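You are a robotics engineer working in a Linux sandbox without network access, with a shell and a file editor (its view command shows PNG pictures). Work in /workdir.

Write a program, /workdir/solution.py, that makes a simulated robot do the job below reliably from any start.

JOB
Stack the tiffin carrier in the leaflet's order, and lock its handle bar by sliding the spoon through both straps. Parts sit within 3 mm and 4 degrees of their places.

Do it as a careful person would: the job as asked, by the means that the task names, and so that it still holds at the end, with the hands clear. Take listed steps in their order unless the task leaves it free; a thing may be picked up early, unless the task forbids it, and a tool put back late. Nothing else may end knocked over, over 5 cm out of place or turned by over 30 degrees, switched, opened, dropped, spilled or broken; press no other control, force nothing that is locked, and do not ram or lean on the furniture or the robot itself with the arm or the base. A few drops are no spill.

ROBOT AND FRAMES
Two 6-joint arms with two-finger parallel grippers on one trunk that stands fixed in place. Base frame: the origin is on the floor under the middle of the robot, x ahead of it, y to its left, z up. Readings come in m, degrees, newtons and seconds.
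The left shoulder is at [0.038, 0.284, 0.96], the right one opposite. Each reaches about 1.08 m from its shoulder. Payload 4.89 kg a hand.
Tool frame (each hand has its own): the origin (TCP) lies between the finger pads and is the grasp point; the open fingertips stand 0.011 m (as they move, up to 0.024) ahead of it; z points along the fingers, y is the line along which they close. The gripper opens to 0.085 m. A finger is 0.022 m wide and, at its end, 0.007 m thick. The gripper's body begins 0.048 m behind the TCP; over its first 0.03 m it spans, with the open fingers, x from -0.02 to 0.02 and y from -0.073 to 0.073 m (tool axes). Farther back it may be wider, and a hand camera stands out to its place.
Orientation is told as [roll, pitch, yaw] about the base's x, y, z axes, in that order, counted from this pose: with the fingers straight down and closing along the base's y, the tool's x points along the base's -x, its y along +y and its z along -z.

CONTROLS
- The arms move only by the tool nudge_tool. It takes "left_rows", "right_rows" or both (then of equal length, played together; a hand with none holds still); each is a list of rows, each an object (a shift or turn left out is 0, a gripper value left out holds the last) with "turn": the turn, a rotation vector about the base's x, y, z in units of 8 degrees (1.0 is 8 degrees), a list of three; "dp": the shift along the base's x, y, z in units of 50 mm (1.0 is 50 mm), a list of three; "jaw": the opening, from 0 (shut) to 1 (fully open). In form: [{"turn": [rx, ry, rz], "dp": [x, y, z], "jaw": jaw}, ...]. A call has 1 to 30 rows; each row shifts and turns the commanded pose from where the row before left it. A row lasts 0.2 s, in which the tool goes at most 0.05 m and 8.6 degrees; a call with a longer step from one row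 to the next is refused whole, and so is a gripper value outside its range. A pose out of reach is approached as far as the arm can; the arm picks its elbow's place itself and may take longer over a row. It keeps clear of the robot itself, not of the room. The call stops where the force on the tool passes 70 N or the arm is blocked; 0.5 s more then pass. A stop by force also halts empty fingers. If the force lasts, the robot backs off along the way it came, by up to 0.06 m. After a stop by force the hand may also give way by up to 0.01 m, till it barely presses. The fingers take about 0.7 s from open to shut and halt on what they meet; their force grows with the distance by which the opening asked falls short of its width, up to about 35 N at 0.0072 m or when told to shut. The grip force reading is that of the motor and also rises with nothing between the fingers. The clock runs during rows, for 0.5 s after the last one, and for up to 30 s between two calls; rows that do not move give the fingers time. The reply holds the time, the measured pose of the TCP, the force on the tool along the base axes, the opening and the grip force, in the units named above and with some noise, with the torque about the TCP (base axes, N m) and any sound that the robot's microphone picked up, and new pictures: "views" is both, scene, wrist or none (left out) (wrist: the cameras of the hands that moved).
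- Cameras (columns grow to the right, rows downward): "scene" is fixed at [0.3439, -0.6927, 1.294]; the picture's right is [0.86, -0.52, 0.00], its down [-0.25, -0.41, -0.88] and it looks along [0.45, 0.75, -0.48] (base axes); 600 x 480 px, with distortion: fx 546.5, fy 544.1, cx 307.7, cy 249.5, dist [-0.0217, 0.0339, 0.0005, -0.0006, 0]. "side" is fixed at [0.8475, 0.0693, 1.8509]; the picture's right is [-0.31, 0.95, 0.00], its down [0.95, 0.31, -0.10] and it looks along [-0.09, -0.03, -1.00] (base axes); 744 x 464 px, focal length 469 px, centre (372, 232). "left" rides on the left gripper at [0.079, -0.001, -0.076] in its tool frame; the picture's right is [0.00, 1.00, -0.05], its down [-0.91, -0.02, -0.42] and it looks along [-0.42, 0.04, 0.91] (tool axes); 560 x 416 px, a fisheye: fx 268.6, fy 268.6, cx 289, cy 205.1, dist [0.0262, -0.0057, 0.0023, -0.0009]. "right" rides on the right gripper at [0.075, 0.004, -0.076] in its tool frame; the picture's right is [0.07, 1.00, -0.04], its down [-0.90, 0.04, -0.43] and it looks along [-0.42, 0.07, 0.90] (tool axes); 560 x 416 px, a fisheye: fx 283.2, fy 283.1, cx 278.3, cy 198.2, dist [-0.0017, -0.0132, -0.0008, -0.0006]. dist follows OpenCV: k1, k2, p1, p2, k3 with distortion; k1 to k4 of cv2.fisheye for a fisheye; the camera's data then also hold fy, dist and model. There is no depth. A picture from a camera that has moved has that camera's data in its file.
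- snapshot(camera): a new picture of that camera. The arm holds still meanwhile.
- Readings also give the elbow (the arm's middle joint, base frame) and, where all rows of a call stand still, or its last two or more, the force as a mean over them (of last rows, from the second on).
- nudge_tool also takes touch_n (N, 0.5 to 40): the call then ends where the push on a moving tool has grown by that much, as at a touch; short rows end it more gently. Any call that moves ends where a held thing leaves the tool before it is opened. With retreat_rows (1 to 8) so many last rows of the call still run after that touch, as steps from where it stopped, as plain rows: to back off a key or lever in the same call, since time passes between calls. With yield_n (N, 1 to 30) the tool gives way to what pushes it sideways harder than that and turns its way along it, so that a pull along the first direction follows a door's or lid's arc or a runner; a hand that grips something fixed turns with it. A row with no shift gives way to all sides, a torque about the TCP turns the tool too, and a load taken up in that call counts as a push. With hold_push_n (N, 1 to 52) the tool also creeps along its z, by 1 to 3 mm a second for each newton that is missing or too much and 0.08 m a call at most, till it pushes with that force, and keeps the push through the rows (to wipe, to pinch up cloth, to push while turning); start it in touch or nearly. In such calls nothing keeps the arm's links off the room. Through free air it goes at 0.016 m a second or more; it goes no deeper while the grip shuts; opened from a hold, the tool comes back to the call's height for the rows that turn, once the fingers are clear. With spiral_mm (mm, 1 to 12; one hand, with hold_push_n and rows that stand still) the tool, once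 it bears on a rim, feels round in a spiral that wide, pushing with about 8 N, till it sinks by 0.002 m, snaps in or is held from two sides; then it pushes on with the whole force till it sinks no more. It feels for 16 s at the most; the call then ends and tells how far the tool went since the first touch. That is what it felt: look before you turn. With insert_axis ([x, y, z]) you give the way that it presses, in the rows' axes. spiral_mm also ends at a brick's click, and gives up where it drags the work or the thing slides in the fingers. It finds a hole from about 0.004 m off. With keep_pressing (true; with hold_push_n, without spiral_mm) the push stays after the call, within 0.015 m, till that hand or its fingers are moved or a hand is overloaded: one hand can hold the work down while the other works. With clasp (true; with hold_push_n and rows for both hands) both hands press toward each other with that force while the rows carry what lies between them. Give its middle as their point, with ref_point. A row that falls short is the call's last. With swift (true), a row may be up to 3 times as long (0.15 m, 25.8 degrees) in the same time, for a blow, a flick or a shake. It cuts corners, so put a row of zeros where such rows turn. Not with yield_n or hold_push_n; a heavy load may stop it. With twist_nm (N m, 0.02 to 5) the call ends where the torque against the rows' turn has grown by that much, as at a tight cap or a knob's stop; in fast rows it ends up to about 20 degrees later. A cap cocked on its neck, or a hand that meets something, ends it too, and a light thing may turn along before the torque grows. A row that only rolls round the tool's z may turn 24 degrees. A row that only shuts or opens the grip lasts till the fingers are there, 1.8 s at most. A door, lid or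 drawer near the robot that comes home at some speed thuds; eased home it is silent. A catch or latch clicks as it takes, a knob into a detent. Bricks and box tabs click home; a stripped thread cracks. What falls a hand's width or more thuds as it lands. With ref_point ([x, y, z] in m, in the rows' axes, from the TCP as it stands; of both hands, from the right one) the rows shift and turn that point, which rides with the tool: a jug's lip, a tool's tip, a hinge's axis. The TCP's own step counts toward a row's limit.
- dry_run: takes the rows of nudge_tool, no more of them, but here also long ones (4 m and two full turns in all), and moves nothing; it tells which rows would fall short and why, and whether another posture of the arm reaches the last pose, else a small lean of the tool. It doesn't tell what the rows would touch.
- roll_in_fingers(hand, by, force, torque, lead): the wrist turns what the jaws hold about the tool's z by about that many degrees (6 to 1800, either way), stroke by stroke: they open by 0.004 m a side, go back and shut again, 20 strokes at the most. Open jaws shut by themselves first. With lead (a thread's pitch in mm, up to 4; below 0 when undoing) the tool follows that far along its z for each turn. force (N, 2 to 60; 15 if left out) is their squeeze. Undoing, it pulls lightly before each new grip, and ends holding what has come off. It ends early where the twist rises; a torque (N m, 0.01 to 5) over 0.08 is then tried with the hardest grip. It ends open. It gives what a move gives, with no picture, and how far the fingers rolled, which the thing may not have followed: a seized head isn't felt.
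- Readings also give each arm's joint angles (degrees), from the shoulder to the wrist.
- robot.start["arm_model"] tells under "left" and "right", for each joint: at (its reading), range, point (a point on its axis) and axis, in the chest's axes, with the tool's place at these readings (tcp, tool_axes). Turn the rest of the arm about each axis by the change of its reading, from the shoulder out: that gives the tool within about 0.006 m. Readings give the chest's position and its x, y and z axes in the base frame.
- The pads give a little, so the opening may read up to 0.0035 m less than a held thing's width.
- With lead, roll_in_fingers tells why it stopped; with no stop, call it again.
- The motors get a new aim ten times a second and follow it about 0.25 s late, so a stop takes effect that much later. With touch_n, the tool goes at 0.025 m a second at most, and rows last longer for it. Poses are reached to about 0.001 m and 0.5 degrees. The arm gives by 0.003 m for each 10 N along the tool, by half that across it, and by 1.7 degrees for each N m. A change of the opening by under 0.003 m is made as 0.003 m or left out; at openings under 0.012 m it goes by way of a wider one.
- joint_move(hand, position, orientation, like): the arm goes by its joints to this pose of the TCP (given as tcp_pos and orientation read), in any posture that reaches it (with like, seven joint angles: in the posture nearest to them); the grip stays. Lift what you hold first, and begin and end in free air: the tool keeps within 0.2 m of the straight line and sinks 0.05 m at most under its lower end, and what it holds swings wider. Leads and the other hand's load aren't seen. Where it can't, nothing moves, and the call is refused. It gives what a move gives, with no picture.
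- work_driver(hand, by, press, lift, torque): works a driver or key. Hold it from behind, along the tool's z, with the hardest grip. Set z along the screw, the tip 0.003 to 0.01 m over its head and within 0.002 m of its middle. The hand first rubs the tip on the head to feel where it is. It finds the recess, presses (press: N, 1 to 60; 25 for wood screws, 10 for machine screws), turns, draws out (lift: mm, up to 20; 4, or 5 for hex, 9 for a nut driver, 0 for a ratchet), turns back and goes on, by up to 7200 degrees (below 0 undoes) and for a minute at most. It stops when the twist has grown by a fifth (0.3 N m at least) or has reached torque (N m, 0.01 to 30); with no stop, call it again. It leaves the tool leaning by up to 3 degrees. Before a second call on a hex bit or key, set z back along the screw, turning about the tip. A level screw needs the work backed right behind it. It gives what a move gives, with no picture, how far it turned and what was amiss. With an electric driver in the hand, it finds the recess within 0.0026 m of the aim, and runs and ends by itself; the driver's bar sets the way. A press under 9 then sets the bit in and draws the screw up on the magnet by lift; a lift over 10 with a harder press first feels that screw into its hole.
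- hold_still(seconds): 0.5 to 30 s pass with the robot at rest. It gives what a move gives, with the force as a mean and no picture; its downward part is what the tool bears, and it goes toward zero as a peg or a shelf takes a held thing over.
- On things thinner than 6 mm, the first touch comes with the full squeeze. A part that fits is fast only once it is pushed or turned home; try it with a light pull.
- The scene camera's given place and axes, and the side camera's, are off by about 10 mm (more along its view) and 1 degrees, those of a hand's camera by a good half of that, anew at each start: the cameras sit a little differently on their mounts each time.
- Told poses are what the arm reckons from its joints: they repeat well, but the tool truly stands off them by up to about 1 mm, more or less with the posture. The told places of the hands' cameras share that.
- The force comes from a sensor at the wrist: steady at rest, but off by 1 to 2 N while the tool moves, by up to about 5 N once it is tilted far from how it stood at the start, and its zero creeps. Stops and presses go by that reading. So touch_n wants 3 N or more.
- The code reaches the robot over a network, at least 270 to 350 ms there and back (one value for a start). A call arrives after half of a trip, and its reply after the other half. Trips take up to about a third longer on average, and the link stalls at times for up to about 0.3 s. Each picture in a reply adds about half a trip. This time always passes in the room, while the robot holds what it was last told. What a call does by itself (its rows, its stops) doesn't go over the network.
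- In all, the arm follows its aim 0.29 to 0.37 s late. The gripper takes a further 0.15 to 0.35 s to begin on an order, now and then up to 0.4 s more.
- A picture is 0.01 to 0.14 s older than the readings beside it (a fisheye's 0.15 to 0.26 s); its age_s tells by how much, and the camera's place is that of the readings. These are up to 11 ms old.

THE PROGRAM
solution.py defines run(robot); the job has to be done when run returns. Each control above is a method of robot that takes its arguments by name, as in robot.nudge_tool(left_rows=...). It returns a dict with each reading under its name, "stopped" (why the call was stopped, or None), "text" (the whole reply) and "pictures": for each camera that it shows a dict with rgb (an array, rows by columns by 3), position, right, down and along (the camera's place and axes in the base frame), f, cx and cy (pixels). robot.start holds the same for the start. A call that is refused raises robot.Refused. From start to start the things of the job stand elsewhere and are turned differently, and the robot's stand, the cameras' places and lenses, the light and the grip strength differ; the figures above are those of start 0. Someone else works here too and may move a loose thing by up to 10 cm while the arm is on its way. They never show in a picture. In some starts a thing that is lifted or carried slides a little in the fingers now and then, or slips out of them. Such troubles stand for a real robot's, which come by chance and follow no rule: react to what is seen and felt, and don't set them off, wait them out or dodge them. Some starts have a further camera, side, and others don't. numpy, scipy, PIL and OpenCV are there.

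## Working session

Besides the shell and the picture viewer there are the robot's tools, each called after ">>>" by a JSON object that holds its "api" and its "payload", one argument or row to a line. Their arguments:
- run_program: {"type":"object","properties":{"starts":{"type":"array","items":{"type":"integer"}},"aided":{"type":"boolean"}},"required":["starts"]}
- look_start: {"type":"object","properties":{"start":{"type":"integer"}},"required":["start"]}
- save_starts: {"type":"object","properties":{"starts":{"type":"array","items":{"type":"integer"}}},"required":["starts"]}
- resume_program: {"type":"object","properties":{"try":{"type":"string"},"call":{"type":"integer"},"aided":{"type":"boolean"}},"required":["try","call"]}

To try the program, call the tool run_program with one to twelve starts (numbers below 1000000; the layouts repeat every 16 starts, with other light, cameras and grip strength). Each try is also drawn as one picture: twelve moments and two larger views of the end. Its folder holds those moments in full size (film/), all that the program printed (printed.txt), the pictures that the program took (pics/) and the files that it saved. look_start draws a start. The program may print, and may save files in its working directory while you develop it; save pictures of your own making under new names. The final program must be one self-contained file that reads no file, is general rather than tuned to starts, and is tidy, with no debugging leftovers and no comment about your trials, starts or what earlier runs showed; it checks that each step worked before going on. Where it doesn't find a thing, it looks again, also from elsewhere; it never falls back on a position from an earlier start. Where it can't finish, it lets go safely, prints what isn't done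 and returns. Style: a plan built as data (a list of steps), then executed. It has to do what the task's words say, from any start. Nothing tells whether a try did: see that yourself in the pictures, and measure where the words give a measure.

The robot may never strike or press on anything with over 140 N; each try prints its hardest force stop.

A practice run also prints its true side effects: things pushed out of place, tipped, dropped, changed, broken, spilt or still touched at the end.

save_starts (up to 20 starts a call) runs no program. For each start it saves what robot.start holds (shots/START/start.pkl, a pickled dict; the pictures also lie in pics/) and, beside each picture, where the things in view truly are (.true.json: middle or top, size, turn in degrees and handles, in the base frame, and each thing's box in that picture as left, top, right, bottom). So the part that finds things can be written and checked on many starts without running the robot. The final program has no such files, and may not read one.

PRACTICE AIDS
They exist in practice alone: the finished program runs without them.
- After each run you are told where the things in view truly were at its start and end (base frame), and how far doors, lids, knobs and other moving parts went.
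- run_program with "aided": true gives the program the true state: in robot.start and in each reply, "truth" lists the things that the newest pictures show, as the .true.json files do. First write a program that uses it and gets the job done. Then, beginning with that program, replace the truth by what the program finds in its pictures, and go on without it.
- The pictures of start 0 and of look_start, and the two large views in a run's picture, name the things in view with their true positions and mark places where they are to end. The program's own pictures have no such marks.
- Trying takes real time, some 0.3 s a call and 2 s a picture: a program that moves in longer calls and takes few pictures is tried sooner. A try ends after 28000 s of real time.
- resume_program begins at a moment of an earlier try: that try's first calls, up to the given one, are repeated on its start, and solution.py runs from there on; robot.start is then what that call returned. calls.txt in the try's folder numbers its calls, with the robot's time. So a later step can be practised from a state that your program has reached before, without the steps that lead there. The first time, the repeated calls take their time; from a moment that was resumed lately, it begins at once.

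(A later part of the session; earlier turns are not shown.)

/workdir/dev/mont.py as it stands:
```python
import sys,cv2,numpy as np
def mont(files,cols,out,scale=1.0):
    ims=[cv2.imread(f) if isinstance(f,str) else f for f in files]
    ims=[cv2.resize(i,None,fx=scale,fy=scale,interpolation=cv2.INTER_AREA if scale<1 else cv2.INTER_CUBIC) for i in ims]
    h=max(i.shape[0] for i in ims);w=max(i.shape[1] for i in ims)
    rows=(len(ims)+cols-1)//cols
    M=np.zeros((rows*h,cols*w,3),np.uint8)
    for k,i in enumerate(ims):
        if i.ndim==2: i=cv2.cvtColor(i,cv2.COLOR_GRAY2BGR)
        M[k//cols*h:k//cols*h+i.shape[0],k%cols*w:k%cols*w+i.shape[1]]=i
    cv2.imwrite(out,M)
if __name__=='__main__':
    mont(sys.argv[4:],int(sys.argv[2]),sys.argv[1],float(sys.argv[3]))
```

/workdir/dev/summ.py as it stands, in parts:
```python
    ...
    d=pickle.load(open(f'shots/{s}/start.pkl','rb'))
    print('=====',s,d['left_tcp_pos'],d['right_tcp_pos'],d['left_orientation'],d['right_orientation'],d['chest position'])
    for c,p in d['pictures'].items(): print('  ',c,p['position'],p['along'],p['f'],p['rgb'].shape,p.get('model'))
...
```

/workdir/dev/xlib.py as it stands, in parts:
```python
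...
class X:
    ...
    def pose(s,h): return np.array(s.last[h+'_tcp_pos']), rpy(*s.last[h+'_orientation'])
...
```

View /workdir/dev/m1.png

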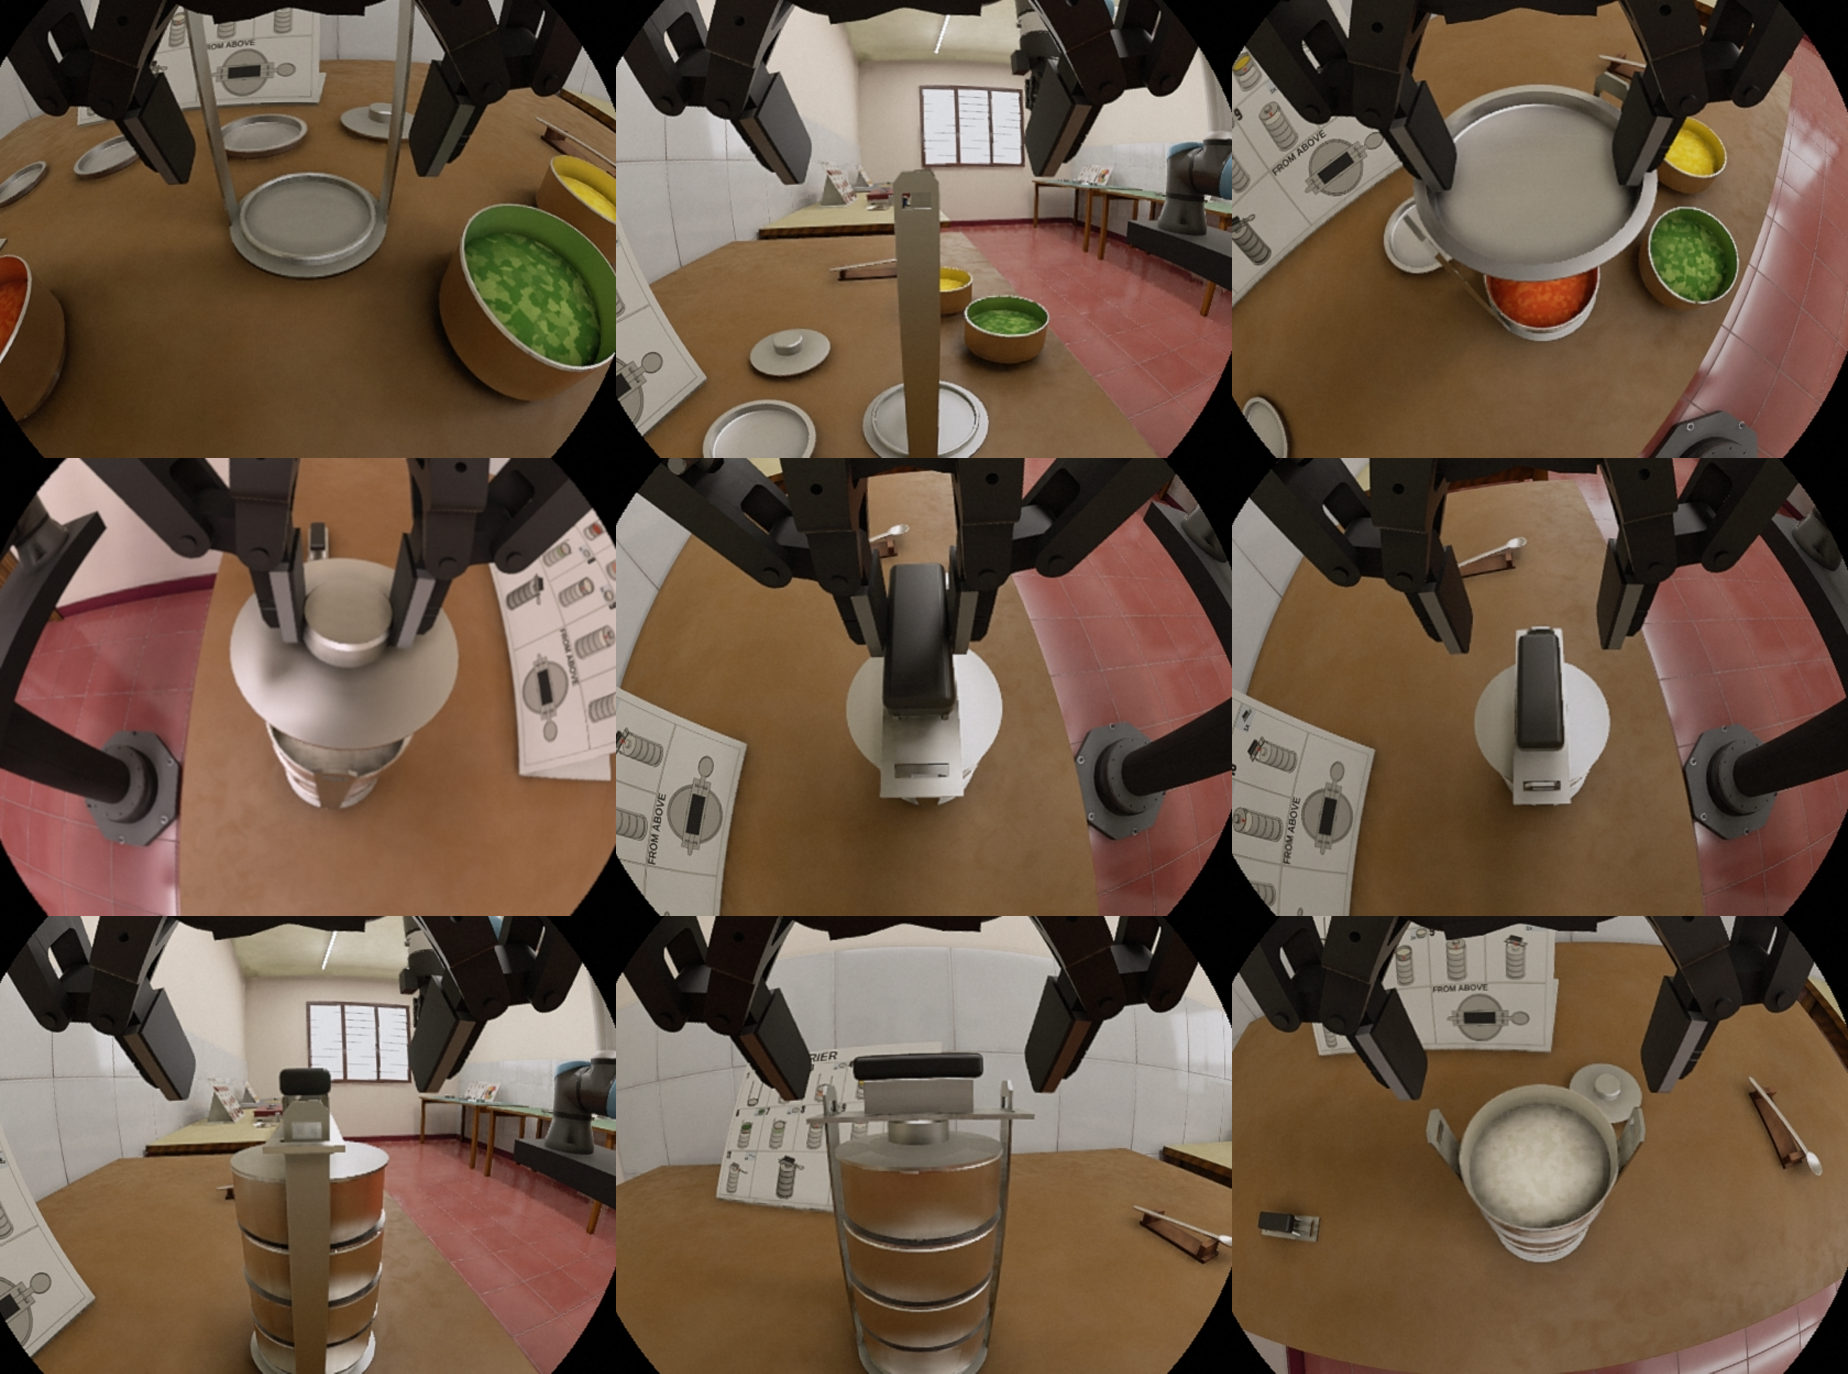

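```bash
cd /workdir; mkdir -p src; cat > src/a_geom.py <<'E'
import itertools

import cv2
import numpy as np
from scipy import ndimage
from scipy.spatial.transform import Rotation

HANDS = ("left", "right")
UP = np.array([0.0, 0.0, 1.0])
FINGERS_DOWN = np.diag([-1.0, 1.0, -1.0])
FULL_GAP = 0.085


# ---------------------------------------------------------------- geometry

def turn(vector):
    """Rotation matrix of a rotation vector in radians."""
    return cv2.Rodrigues(np.asarray(vector, float).reshape(3, 1))[0]


def turn_vector(matrix):
    return Rotation.from_matrix(matrix).as_rotvec()


def about_z(degrees):
    return turn(UP * np.radians(degrees))


def heading(degrees):
    """Level unit vector."""
    return about_z(degrees)[:, 0]


def bearing(vector):
    return float(np.degrees(np.arctan2(vector[1], vector[0])))


def wrap(degrees, period=360.0):
    return (degrees + period / 2) % period - period / 2


def length(vector):
    return float(np.linalg.norm(vector))


def flat(vector):
    return np.array([vector[0], vector[1], 0.0])


class Pose:
    """A place and a set of axes. a * b is b, given in a's frame, seen from outside."""

    def __init__(self, p=(0.0, 0.0, 0.0), R=None):
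        self.p = np.array(p, float)
        self.R = np.eye(3) if R is None else np.array(R, float)

    def __mul__(self, other):
        return Pose(self.p + self.R @ other.p, self.R @ other.R)

    def __call__(self, points):
        return np.asarray(points, float) @ self.R.T + self.p

    def inverse(self):
        return Pose(-self.R.T @ self.p, self.R.T)

    def shifted(self, vector):
        return Pose(self.p + vector, self.R)

    def at_height(self, z):
        return Pose([self.p[0], self.p[1], z], self.R)

    def nudged(self, change):
        """Shifted by change[:3] and turned on the spot by change[3:]."""
        return Pose(self.p + change[:3], turn(change[3:6]) @ self.R)

    def towards(self, other, share):
        return self.nudged(share * self.change_to(other))

    def change_to(self, other):
        return np.concatenate([other.p - self.p, turn_vector(other.R @ self.R.T)])

    def angle_to(self, other):
        return float(np.degrees(length(self.change_to(other)[3:])))

    @property
    def yaw(self):
        return bearing(self.R[:, 0])

    @property
    def tilt(self):
        return float(np.degrees(np.arccos(np.clip(self.R[2, 2], -1, 1))))


def tool_axes(yaw, lean=0.0):
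    """Fingers down, the camera looking toward yaw; lean swings the fingers that way too."""
    return about_z(yaw) @ turn([0, -np.radians(lean), 0]) @ FINGERS_DOWN


def tip_reach(gap):
    """How far the fingertips stand ahead of the TCP at this opening."""
    link = 0.05715
    return 0.0247 - link + np.sqrt(link ** 2 - (gap / 2 - 0.006) ** 2)


def box_points(xs, ys, zs):
    return np.array(list(itertools.product(xs, ys, zs)), float)
E
cat > src/b_view.py <<'E'


# ---------------------------------------------------------------- pictures

def told_camera(picture):
    axes = np.column_stack([picture["right"], picture["down"], picture["along"]])
    u, _, vt = np.linalg.svd(axes)
    return Pose(picture["position"], u @ vt)


def sample(image, uv):
    """Bilinear values of an image at pixel places of shape (a, b, 2)."""
    return cv2.remap(image, np.asarray(uv, np.float32), None, cv2.INTER_LINEAR,
                     borderMode=cv2.BORDER_CONSTANT)


def edge_directions(image, blur, contrast):
    """Per pixel (cos 2a, sin 2a) of the colour edge's normal, fading out for weak edges."""
    image = cv2.GaussianBlur(image, (0, 0), 0.7)
    gx = cv2.Scharr(image, cv2.CV_32F, 1, 0) / 32
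    gy = cv2.Scharr(image, cv2.CV_32F, 0, 1) / 32
    tensor = np.dstack([(gx * gx - gy * gy).sum(2), 2 * (gx * gy).sum(2), (gx * gx + gy * gy).sum(2)])
    tensor = cv2.GaussianBlur(tensor, (0, 0), blur)
    return tensor[..., :2] / (tensor[..., 2:] + contrast ** 2)


class Camera:
    """A hand's fisheye camera. mount is its pose in the tool frame, improved by calibration."""

    def __init__(self, picture, tool):
        self.told_mount = tool.inverse() * told_camera(picture)
        self.mount = self.told_mount
        self.focal = np.array([picture["f"], picture.get("fy", picture["f"])], float)
        self.centre = np.array([picture["cx"], picture["cy"]], float) - PIXEL_ORIGIN
        self.dist = np.array(picture.get("dist", np.zeros(4)), float)[:4]

    def bend(self, angle):
        k, square = self.dist, angle * angle
        return angle * (1 + square * (k[0] + square * (k[1] + square * (k[2] + square * k[3]))))

    def pixels(self, points):
        """Pixel places of points in the camera's own frame."""
        radius = np.maximum(np.hypot(points[..., 0], points[..., 1]), 1e-9)
        angle = np.minimum(np.arctan2(radius, points[..., 2]), 1.5)
        return points[..., :2] * (self.bend(angle) / radius)[..., None] * self.focal + self.centre

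    def rays(self, pixels):
        plane = (np.asarray(pixels, float) - self.centre) / self.focal
        radius = np.maximum(np.linalg.norm(plane, axis=-1), 1e-9)
        angles = np.linspace(0, 1.4, 300)
        angle = np.interp(radius, self.bend(angles), angles)
        return np.concatenate([plane * (np.sin(angle) / radius)[..., None], np.cos(angle)[..., None]], -1)


class View:
    """One picture of a hand camera, with the tool's pose and the opening at that moment."""

    def __init__(self, picture, camera, gap):
        self.camera, self.gap = camera, gap
        self.tool = told_camera(picture) * camera.told_mount.inverse()
        self.rgb = np.ascontiguousarray(picture["rgb"]).astype(np.float32)
        self.log = np.log(self.rgb + 12)
        self._directions = None
        self._clear = (None, None)

    @property
    def eye(self):
        return self.tool * self.camera.mount

    def project(self, points, mount=None):
        eye = self.tool * (mount or self.camera.mount)
        return self.camera.pixels((points - eye.p) @ eye.R)

    def rays(self, pixels):
        return self.camera.rays(pixels) @ self.eye.R.T

    @property
    def directions(self):
        if self._directions is None:
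            self._directions = edge_directions(self.log, 1.0, 0.04)
        return self._directions

    @property
    def clear(self):
        """1 where the picture shows neither this hand's gripper nor the lens's dark corners."""
        camera = self.camera
        if self._clear[0] is not camera.mount:
            mask = np.zeros(self.rgb.shape[:2], np.uint8)
            middle = (mask.shape[1] // 2, mask.shape[0] // 2)
            cv2.circle(mask, middle, mask.shape[1] // 2, 1, -1)
            dark = (cv2.blur(self.rgb.max(2), (5, 5)) < 9).astype(np.uint8)
            cv2.circle(dark, middle, int(0.43 * mask.shape[1]), 0, -1)
            mask[cv2.dilate(dark, np.ones((13, 13), np.uint8)) > 0] = 0
            margin = 24 if camera.mount is camera.told_mount else 6
            for block in gripper_blocks(self.gap):
                hull = cv2.convexHull(np.round(camera.pixels(camera.mount.inverse()(block))).astype(np.int32))
                cv2.fillConvexPoly(mask, hull, 0)
                cv2.polylines(mask, [hull], True, 0, margin)
            mask[:3], mask[-3:], mask[:, :3], mask[:, -3:] = 0, 0, 0, 0
            self._clear = (camera.mount, mask.astype(np.float32))
        return self._clear[1]

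    def shows(self, pixels):
        return sample(self.clear, pixels.reshape(-1, 1, 2)).reshape(pixels.shape[:-1]) > 0.99


def gripper_blocks(gap):
    """Convex pieces of the gripper in the tool frame."""
    half, tip = gap / 2, tip_reach(gap)
    blocks = [box_points((-0.02, 0.02), (-0.04, 0, 0.04), (-0.075, -0.048))]
    pad = [(half, tip), (half + 0.008, tip), (half + 0.013, tip - 0.03), (half, tip - 0.038)]
    links = [(half, tip - 0.036), (half + 0.034, tip - 0.036), (0.07, -0.06), (0.06, -0.075), (0.005, -0.065)]
    for side in (-1, 1):
        for outline, width in ((pad, 0.011), (links, 0.019)):
            blocks.append(np.array([(x, side * y, z) for x in (-width, width) for y, z in outline]))
    return blocks
E
cat > dev/load.py <<'E'
import pickle,glob,sys
sys.path.insert(0,'/workdir/dev')
from mont import mont
PIXEL_ORIGIN=0.0
for f in sorted(glob.glob('/workdir/src/*.py')): exec(compile(open(f).read(),f,'exec'))
def start_cams(s):
    d=pickle.load(open(f'/workdir/shots/{s}/start.pkl','rb'))
    return {h:Camera(d['pictures'][h],Pose(d[h+'_tcp_pos'],Rotation.from_euler('xyz',d[h+'_orientation'],degrees=True).as_matrix()@FINGERS_DOWN)) for h in HANDS}
def draw(view,curves,box=None,zoom=3,pad=12,flip=True):
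    uvs=[view.project(np.asarray(c)) if np.asarray(c).shape[-1]==3 else np.asarray(c) for c in curves]
    if box is None:
        a=np.vstack(uvs); box=[max(0,int(a[:,0].min())-pad),max(0,int(a[:,1].min())-pad),min(560,int(a[:,0].max())+pad),min(416,int(a[:,1].max())+pad)]
    im=view.rgb[box[1]:box[3],box[0]:box[2],::-1].astype(np.uint8)
    if zoom>20: zoom=zoom/max(im.shape[:2])
    im=cv2.resize(im,None,fx=zoom,fy=zoom,interpolation=cv2.INTER_CUBIC)
    cols=[(0,255,0),(255,0,255),(255,255,0),(0,0,255),(0,255,255),(255,0,0)]
    for k,uv in enumerate(uvs):
        for q in uv: cv2.circle(im,(int(round(((q[0]-box[0]+.5)*zoom-.5)*8)),int(round(((q[1]-box[1]+.5)*zoom-.5)*8))),7,cols[k%6],-1,cv2.LINE_AA,3)
    return np.ascontiguousarray(im[::-1,::-1]) if flip else im
E
cat > dev/t1.py <<'E'
from load import *
cams=start_cams(0)
L=pickle.load(open('/workdir/runs/007_start0/log.pkl','rb'))
ims=[]
for i,g in ((1,0.085),(4,0.003),(13,0.068),(56,0.03),(61,0.025),(18,0.026)):
    v=View(L[i][2]['pictures'][L[i][1]],cams[L[i][1]],g)
    im=v.rgb[:,:,::-1].copy(); im[v.clear==0,0]+=90; ims.append(np.clip(im,0,255).astype(np.uint8))
mont(ims,3,'/workdir/dev/m1.png',0.8)
v=View(L[18][2]['pictures']['right'],cams['right'],0.026)
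E
cd dev; python3 t1.py
```

```text
(no output)
```

View /workdir/dev/m1.png

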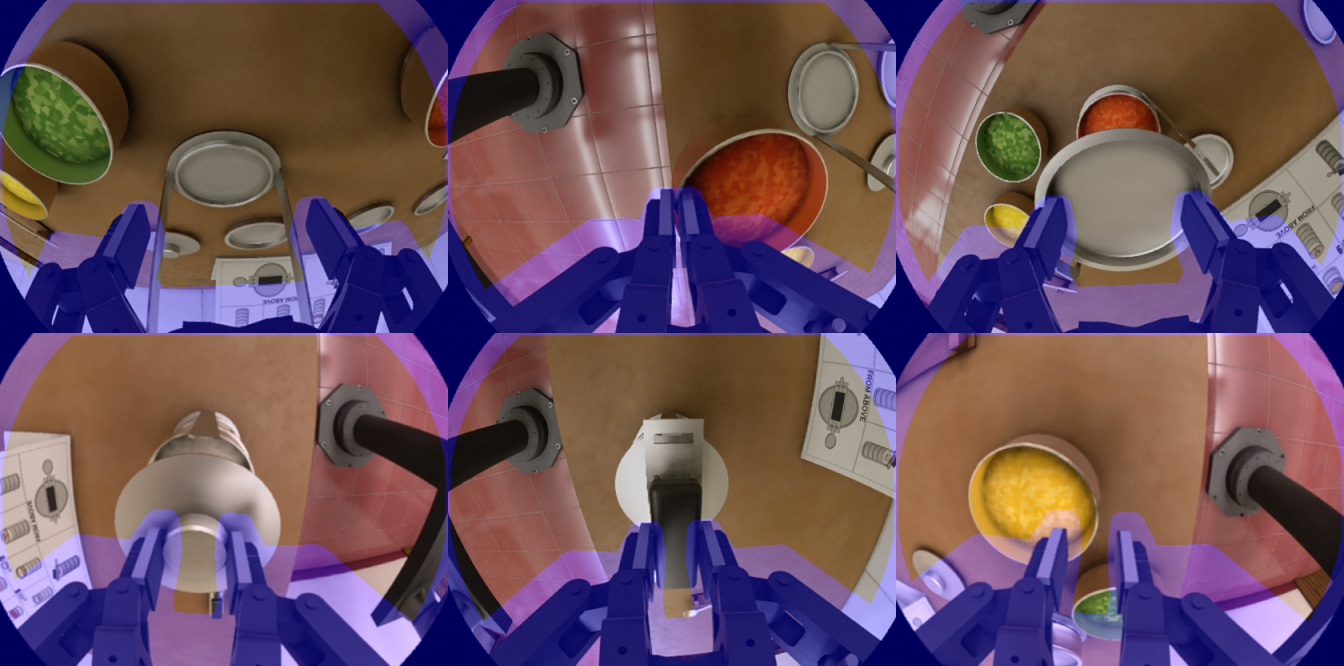

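```bash
cd /workdir; cat > src/c_fit.py <<'E'


# ---------------------------------------------------------------- fitting edges

class Outline:
    """Points on a part's edges, each with the edge's direction and the side where the metal ends."""

    def __init__(self, points, along, outward=None):
        self.points = np.asarray(points, float)
        self.along = np.broadcast_to(along, self.points.shape).astype(float)
        self.outward = np.broadcast_to(0.0 if outward is None else outward, self.points.shape).astype(float)

    def __add__(self, other):
        return Outline(np.vstack([self.points, other.points]), np.vstack([self.along, other.along]),
                       np.vstack([self.outward, other.outward]))

    def __getitem__(self, keep):
        return Outline(self.points[keep], self.along[keep], self.outward[keep])

    def placed(self, pose, scale=1.0):
        return Outline(pose(self.points * scale), self.along @ pose.R.T, self.outward @ pose.R.T)


def circle(radius, z, count=72, sided=True):
    angle = np.arange(count) * 2 * np.pi / count
    out = np.column_stack([np.cos(angle), np.sin(angle), np.zeros(count)])
    return Outline(out * radius + UP * z, np.cross(UP, out), out if sided else None)


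def line(a, b, count, outward=None):
    a, b = np.array(a, float), np.array(b, float)
    share = (np.arange(count)[:, None] + 0.5) / count
    return Outline(a + share * (b - a), (b - a) / length(b - a), outward)


def joined(outlines):
    return sum(outlines[1:], outlines[0])


class EdgeSearch:
    """The colour steps that a view shows across an outline, within reach pixels of it."""

    STEP, KEPT = 0.5, 4

    def __init__(self, view, outline, reach, mount=None, hidden=None):
        pixels = view.project(outline.points, mount)
        along = view.project(outline.points + 1e-4 * outline.along, mount) - pixels
        along /= np.linalg.norm(along, axis=1, keepdims=True) + 1e-12
        normal = along[:, ::-1] * [1, -1]
        side = ((view.project(outline.points + 1e-4 * outline.outward, mount) - pixels) * normal).sum(1)
        normal[side < 0] *= -1
        offsets = np.arange(-reach - 2.5, reach + 2.6, self.STEP)
        across = pixels[:, None] + offsets[None, :, None] * normal[:, None]
        profile = sum(sample(view.rgb, across + k * along[:, None]) for k in (-1.2, 0, 1.2)) / 3
        slope = ndimage.gaussian_filter1d(profile, 1.2, axis=1, order=1) / self.STEP
        size = np.sqrt((slope ** 2 * [0.6, 0.8, 1.6]).sum(2))
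        relative = slope / (profile + 12)
        strength = np.linalg.norm(relative, axis=2)
        metal_ends = 0.6 * relative[..., 0] - relative[..., 2]
        peak = (size >= np.roll(size, 1, 1)) & (size > np.roll(size, -1, 1)) & (np.abs(offsets) <= reach)
        peak &= (side == 0)[:, None] | (metal_ends > 0)
        peak &= view.shows(across)
        worth = np.where(peak, strength ** 2 / (strength ** 2 + 0.06 ** 2), 0)
        best = np.argsort(-worth, axis=1)[:, :self.KEPT].clip(1, len(offsets) - 2)
        rows = np.arange(len(pixels))[:, None]
        before, at, after = size[rows, best - 1], size[rows, best], size[rows, best + 1]
        vertex = np.clip((before - after) / np.minimum(2 * (before + after - 2 * at), -1e-9), -1, 1)
        self.seen = view.shows(pixels) & (True if hidden is None else ~hidden)
        self.pixels, self.normal = pixels, normal
        self.offsets = offsets[best] + vertex * self.STEP
        self.worth = worth[rows, best] * self.seen[:, None]

    def across(self, pixels):
        return ((pixels - self.pixels) * self.normal).sum(1)

    def match(self, across, width):
        """For each point, the way to the likeliest step and how far that step is to be trusted."""
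        miss = self.offsets - across[:, None]
        weight = self.worth * np.exp(-0.5 * (miss / width) ** 2)
        rows, best = np.arange(len(miss)), weight.argmax(1)
        return miss[rows, best], weight[rows, best]


class Fit:
    """Fits parameters, starting from zero with the given spreads, so that outlines lie on edges.

    scene(x) lists (view, outline in the base frame, camera mount or None, swell in pixels).
    """

    def __init__(self, scene, spread, reach=5.0, hide=None, start=None):
        spread = np.asarray(spread, float)
        free = np.flatnonzero(spread > 0)
        x = np.zeros(len(spread)) if start is None else np.array(start, float)

        def across(x):
            return [search.across(view.project(outline.points, mount)) + swell
                    for search, (view, outline, mount, swell) in zip(searches, scene(x))]

        for span, widths in ((reach, np.geomspace(reach * 0.7, 1.2, 6)), (3.0, (1.2, 0.9, 0.7, 0.7))):
            searches = [EdgeSearch(view, outline, span, mount, hide and hide(view, outline.points))
                        for view, outline, mount, _ in scene(x)]
            here = np.concatenate(across(x))
            steps = np.diag(spread * 1e-3)[free]
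            slopes = np.array([np.concatenate(across(x + step)) - here for step in steps]).reshape(len(free), len(here))
            slopes = slopes.T * 1e3
            for width in widths:
                matches = [search.match(a, width) for search, a in zip(searches, across(x))]
                miss, weight = (np.concatenate(column) for column in zip(*matches))
                weighted = slopes.T * weight / max(width, 1.0) ** 2
                normal = weighted @ slopes + np.eye(len(free))
                x[free] += spread[free] * np.linalg.solve(normal, weighted @ miss - x[free] / spread[free])
        matches = [search.match(a, 1.0) for search, a in zip(searches, across(x))]
        self.x = x
        self.error = np.zeros(len(x))
        self.error[free] = spread[free] * np.sqrt(np.diag(np.linalg.inv(normal)))
        self.seen = np.array([search.seen.sum() for search in searches])
        self.found = np.array([weight.sum() for _, weight in matches])
        self.support = float(self.found.sum() / max(self.seen.sum(), 20))
        self.matches, self.searches = matches, searches
E
cat > dev/t2.py <<'E'
from load import *
np.set_printoptions(precision=3,suppress=True,linewidth=150)
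cams=start_cams(0)
Z=0.7445
L=pickle.load(open('/workdir/runs/002_start0/log.pkl','rb'))
L7=pickle.load(open('/workdir/runs/007_start0/log.pkl','rb'))
import json
T=[t for t in json.load(open('/workdir/shots/0/pics/000_side.true.json'))['things'] if t['name'].split()[-1] in('tier','plate','lid','frame')]
kinds=['tier','plate','lid','frame']; RZ=np.array([[0.0455,0.0438],[0.0465,0.0105],[0.0465,0.009],[0.051,0.0025]])
views=[(h,View(r['pictures'][h],cams[h],0.085)) for t,h,r in L]
for i in (18,33,55,24,39): views.append(('right',View(L7[i][2]['pictures']['right'],cams['right'],{18:.026,33:.026,55:.05}.get(i,.085))))
pairs=[]
for vi,(h,v) in enumerate(views):
    for k,t in enumerate(T):
        c=np.array(t['centre']); kd=kinds.index(t['name'].split()[-1])
        if vi>=len(L):
            tt=L7[(18,33,55,24,39)[vi-len(L)]][2]['truth']
            if not any(np.linalg.norm(np.array(q['centre'])-c)<0.002 for q in tt): continue
        o=circle(*RZ[kd]).placed(Pose([c[0],c[1],Z]))
        d=v.eye.p-c
        if v.shows(v.project(o.points)).mean()>0.6 and length(d)<0.42 and d[2]/length(d)>0.35: pairs.append((h,v,k,kd))
print(len(pairs),sum(p[0]=='left' for p in pairs))
def scene(x):
    m={h:cams[h].told_mount.nudged(x[6*i:6*i+6]) for i,h in enumerate(HANDS)}
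    out=[]
    for h,v,k,kd in pairs:
        c=T[k]['centre']; r,z=RZ[kd]+x[12+2*kd:14+2*kd]
        out.append((v,circle(r,z).placed(Pose([c[0]+x[24+2*k],c[1]+x[25+2*k],Z])),m[h],x[20+HANDS.index(h)*2+(kd==0)]))
    return out
sp=[.005]*3+[.01]*3; sp=sp*2+[.001,.002]*4+[.5]*4+[.0004]*2*len(T)
f=Fit(scene,sp,reach=16); f=Fit(scene,sp,reach=5,start=f.x)
for i,h in enumerate(HANDS): print(h,f.x[6*i:6*i+3]*1000,np.degrees(f.x[6*i+3:6*i+6]),f.error[6*i:6*i+3]*1000)
print((RZ+f.x[12:20].reshape(4,2))*1000,f.x[20:24],f.x[24:]*1000,f.support)
print(f.found/f.seen)
print([round(float(np.sqrt((w*m*m).sum()/w.sum())),2) for m,w in f.matches])
pickle.dump({h:f.x[6*i:6*i+6] for i,h in enumerate(HANDS)},open('/workdir/dev/cal0.pkl','wb'))
E
cd dev; time python3 t2.py
```

```text
40 28
left [-7.287 -0.99   2.767] [-0.306 -0.694 -0.349] [0.181 0.151 0.165]
right [0.11  0.184 3.685] [-0.371  0.044 -0.2  ] [0.13  0.142 0.22 ]
[[45.548 43.953]
 [46.716 10.669]
 [46.383  9.574]
 [50.811  2.912]] [0.104 0.688 0.258 0.906] [-1.367  0.331 -1.302  0.688 -1.109  0.317 -0.753  0.977 -0.352 -0.045 -1.081  0.429 -0.739  0.564 -1.163  0.931 -1.273  0.607] 0.8920506172397012
[0.802 0.951 0.916 0.934 0.521 0.833 0.878 0.924 0.894 0.954 0.857 0.859 0.949 0.946 0.865 0.972 0.764 0.901 0.845 0.982 0.975 0.943 0.964 0.977
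 0.965 0.895 0.907 0.924 0.826 0.905 0.843 0.969 0.792 0.843 0.972 0.937 0.978 0.924 0.741 0.96 ]
[0.3, 0.25, 0.3, 0.32, 0.31, 0.46, 0.46, 0.31, 0.42, 0.26, 0.36, 0.26, 0.28, 0.3, 0.17, 0.19, 0.24, 0.43, 0.37, 0.1, 0.17, 0.31, 0.24, 0.16, 0.23, 0.43, 0.38, 0.33, 0.48, 0.33, 0.45, 0.18, 0.48, 0.45, 0.17, 0.29, 0.1, 0.23, 0.25, 0.19]
real	0m2.103s
user	0m2.017s
sys	0m0.327s
```

```bash
cd /workdir; cat > dev/t3.py <<'E'
from load import *
np.set_printoptions(precision=2,suppress=True,linewidth=150)
cams=start_cams(0); cal=pickle.load(open('/workdir/dev/cal0.pkl','rb'))
for h in HANDS: cams[h].mount=cams[h].told_mount.nudged(cal[h])
Z=0.7445
def V(run,i,g=0.085):
    t,h,r=LOG[run][i]; return View(r['pictures'][h],cams[h],g)
LOG={k:pickle.load(open(f'/workdir/runs/00{k}_start0/log.pkl','rb')) for k in (2,3,5,7)}
def poly(ps,d=0.001,close=True):
    ps=np.array(ps,float); n=len(ps)
    return joined([line(ps[i],ps[(i+1)%n],max(2,int(length(ps[i]-ps[(i+1)%n])/d))) for i in range(n if close else n-1)])
def ortho(v,pose,xs,ys,res=0.0001,grid=0.005):
    X,Y=np.meshgrid(np.arange(*xs,res),np.arange(ys[1],ys[0],-res))
    im=cv2.remap(v.rgb,v.project(pose(np.dstack([X,Y,0*X]))).astype(np.float32),None,cv2.INTER_CUBIC)
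    im=np.clip((im-im.min())*255/(im.max()-im.min()),0,255).astype(np.uint8)[:,:,::-1].copy()
    for gx in np.arange(np.ceil(xs[0]/grid),xs[1]/grid)*grid:
        cv2.putText(im,'%d'%round(gx*1000),(int((gx-xs[0])/res)-8,10),0,0.33,(255,0,255))
        for gy in np.arange(np.ceil(ys[0]/grid),ys[1]/grid)*grid:
            cv2.drawMarker(im,(int((gx-xs[0])/res),int((ys[1]-gy)/res)),(0,255,0),cv2.MARKER_CROSS,4)
            cv2.putText(im,'%d'%round(gy*1000),(0,int((ys[1]-gy)/res)+3),0,0.33,(255,0,255))
    return im
if __name__=='__main__':
    print([(i,l[0]) for i,l in enumerate(LOG[2])])
    F=Pose([0.7467,0.0743,Z],about_z(179.3))
    YZ=np.array([[0,0,1],[1,0,0],[0,1,0]])
    XZ=np.array([[1,0,0],[0,0,-1],[0,1,0]])
    ims=[ortho(V(2,4),F*Pose([0.050,0,0],YZ),(-.02,.02),(.165,.205))]
    F7=Pose([0.7600,0.0115,Z],about_z(89))
    ims.append(ortho(V(7,2),F7*Pose([0.050,0,0],YZ),(-.02,.02),(.165,.205)))
    ims.append(ortho(V(7,64),F7*Pose([0.050,0,0],YZ),(-.02,.02),(.165,.205)))
    a=np.hstack(ims)
    b=ortho(V(7,65),F7*Pose([0,0.009,0],XZ),(-.075,.075),(.15,.215),res=0.000125)
    B=Pose([0.725,0.3545,Z],about_z(93))
    c=ortho(V(2,8),B*Pose([0,0,0.0025]),(-.075,.075),(-.02,.02),res=0.000125)
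    S=Pose([0.857,-0.336,0.769],about_z(-153))
    d=ortho(V(2,13),S,(-.1,.1),(-.02,.02),res=0.2/1200)
    cv2.imwrite('/workdir/dev/m1.png',np.vstack([q[:,:1200] for q in (a,b,c,d)]))
E
cd dev; python3 t3.py
```

```text
[(0, ''), (1, 'leaflet'), (2, 'leaflet2'), (3, 'leaflet3'), (4, 'strap'), (5, 'frametop'), (6, 'frametop'), (7, 'over'), (8, 'bar'), (9, 'barend'), (10, 'div'), (11, 'divside'), (12, 'spoon'), (13, 'spoon'), (14, 'spoonside'), (15, 'tier'), (16, 'tierside'), (17, 'lid')]
```

View /workdir/dev/m1.png

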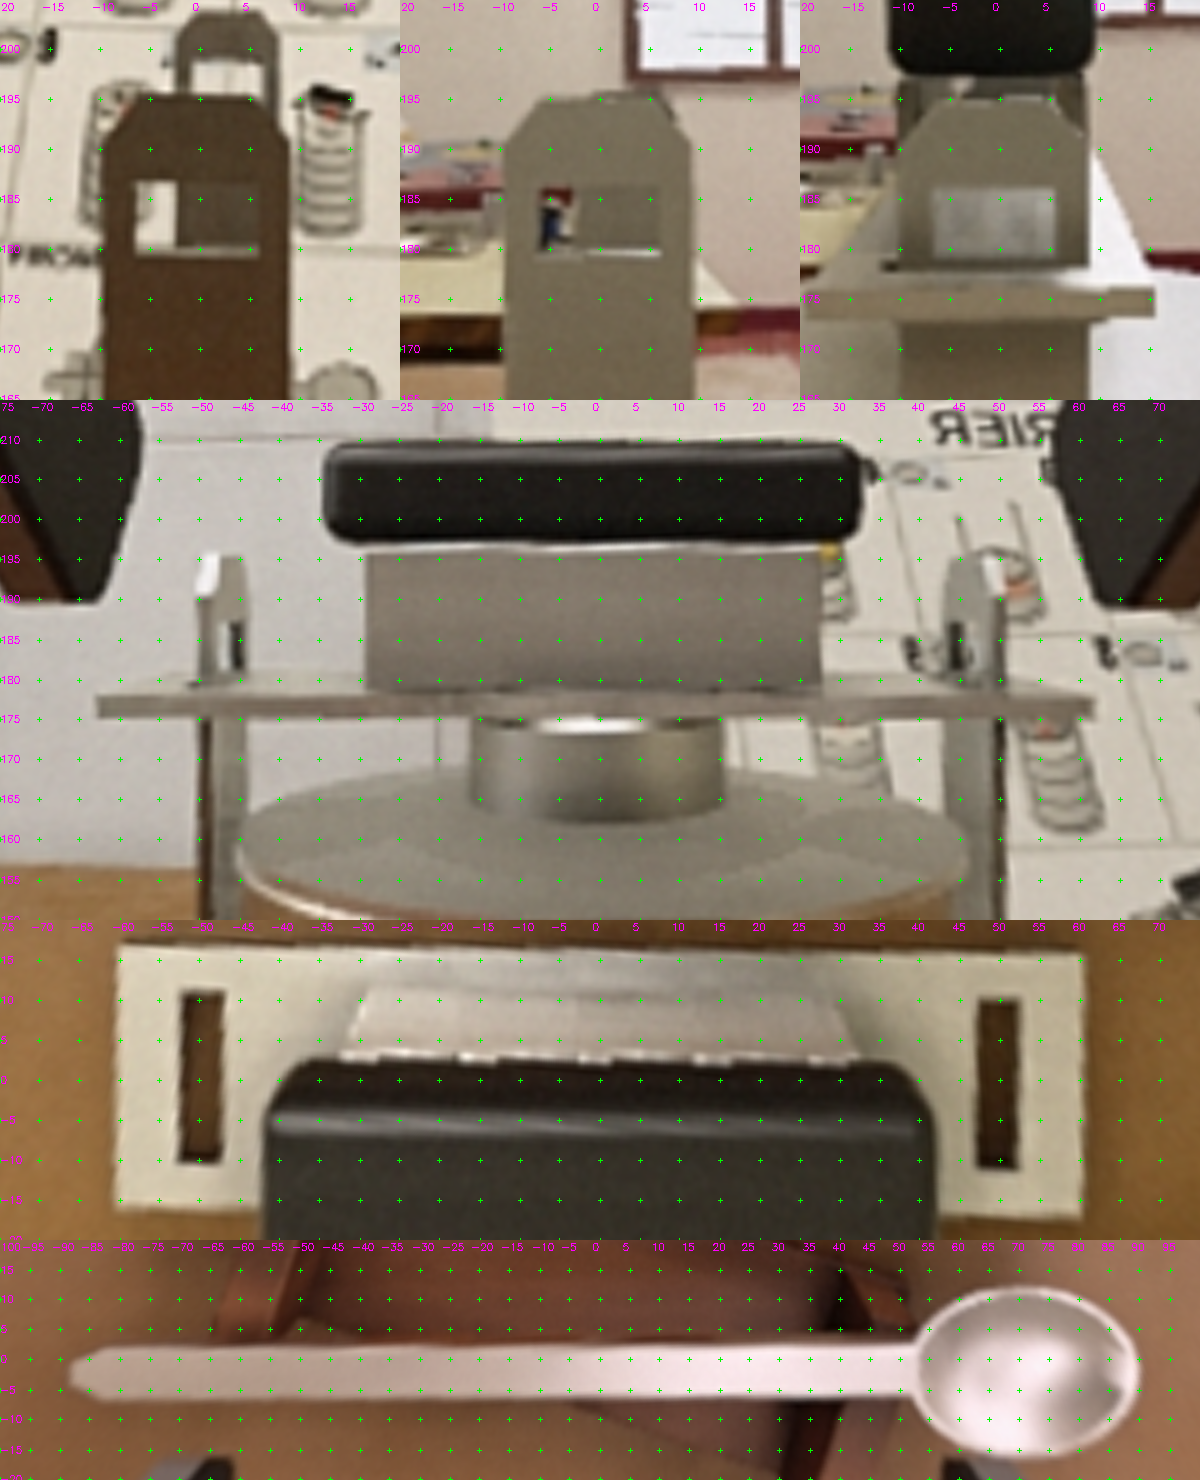

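```bash
cd /workdir; cat > dev/t4.py <<'E'
from t3 import *
from scipy.optimize import minimize
va,vb=V(2,2),V(2,3)
def pl(x):
    R=about_z(-97+x[0])@turn([np.radians(60+x[1]),0,0]); return Pose(np.array([1.106,0.194,0.878])+R[:,2]*x[2]*0.001,R)
X,Y=np.meshgrid(np.arange(-0.05,0.16,0.001),np.arange(-0.14,-0.03,0.001)); P=np.dstack([X,Y,0*X])
def cost(x,b):
    a,c=[cv2.GaussianBlur(sample(v.log[...,1].copy(),v.project(pl(x)(P))),(0,0),b) for v in (va,vb)]
    return -np.corrcoef(a.ravel(),c.ravel())[0,1]
x=min([[0,l,d] for l in (-10,0,10) for d in range(-30,31,5)],key=lambda x:cost(x,4))
for b in (3,1): r=minimize(cost,x,args=(b,),method='Powell'); x=r.x; print(x,r.fun)
p=pl(x); print(p.p,p.R)
a=ortho(V(2,3),p,(0.02,0.16),(-0.14,-0.06),res=0.00012)
b=ortho(V(2,1),p,(-0.22,0.22),(-0.17,0.17),res=0.44/a.shape[1],grid=0.02)
cv2.imwrite('/workdir/dev/m1.png',np.vstack([a,b[:,:a.shape[1]]]))
E
cd dev; python3 t4.py
```

```text
[-0.88 17.07 49.54] -0.9617270763477843
[-1.68 17.28 49.67] -0.9240949464320005
[1.06 0.2  0.89] [[-0.15  0.22 -0.96]
 [-0.99 -0.03  0.15]
 [ 0.    0.98  0.22]]
```

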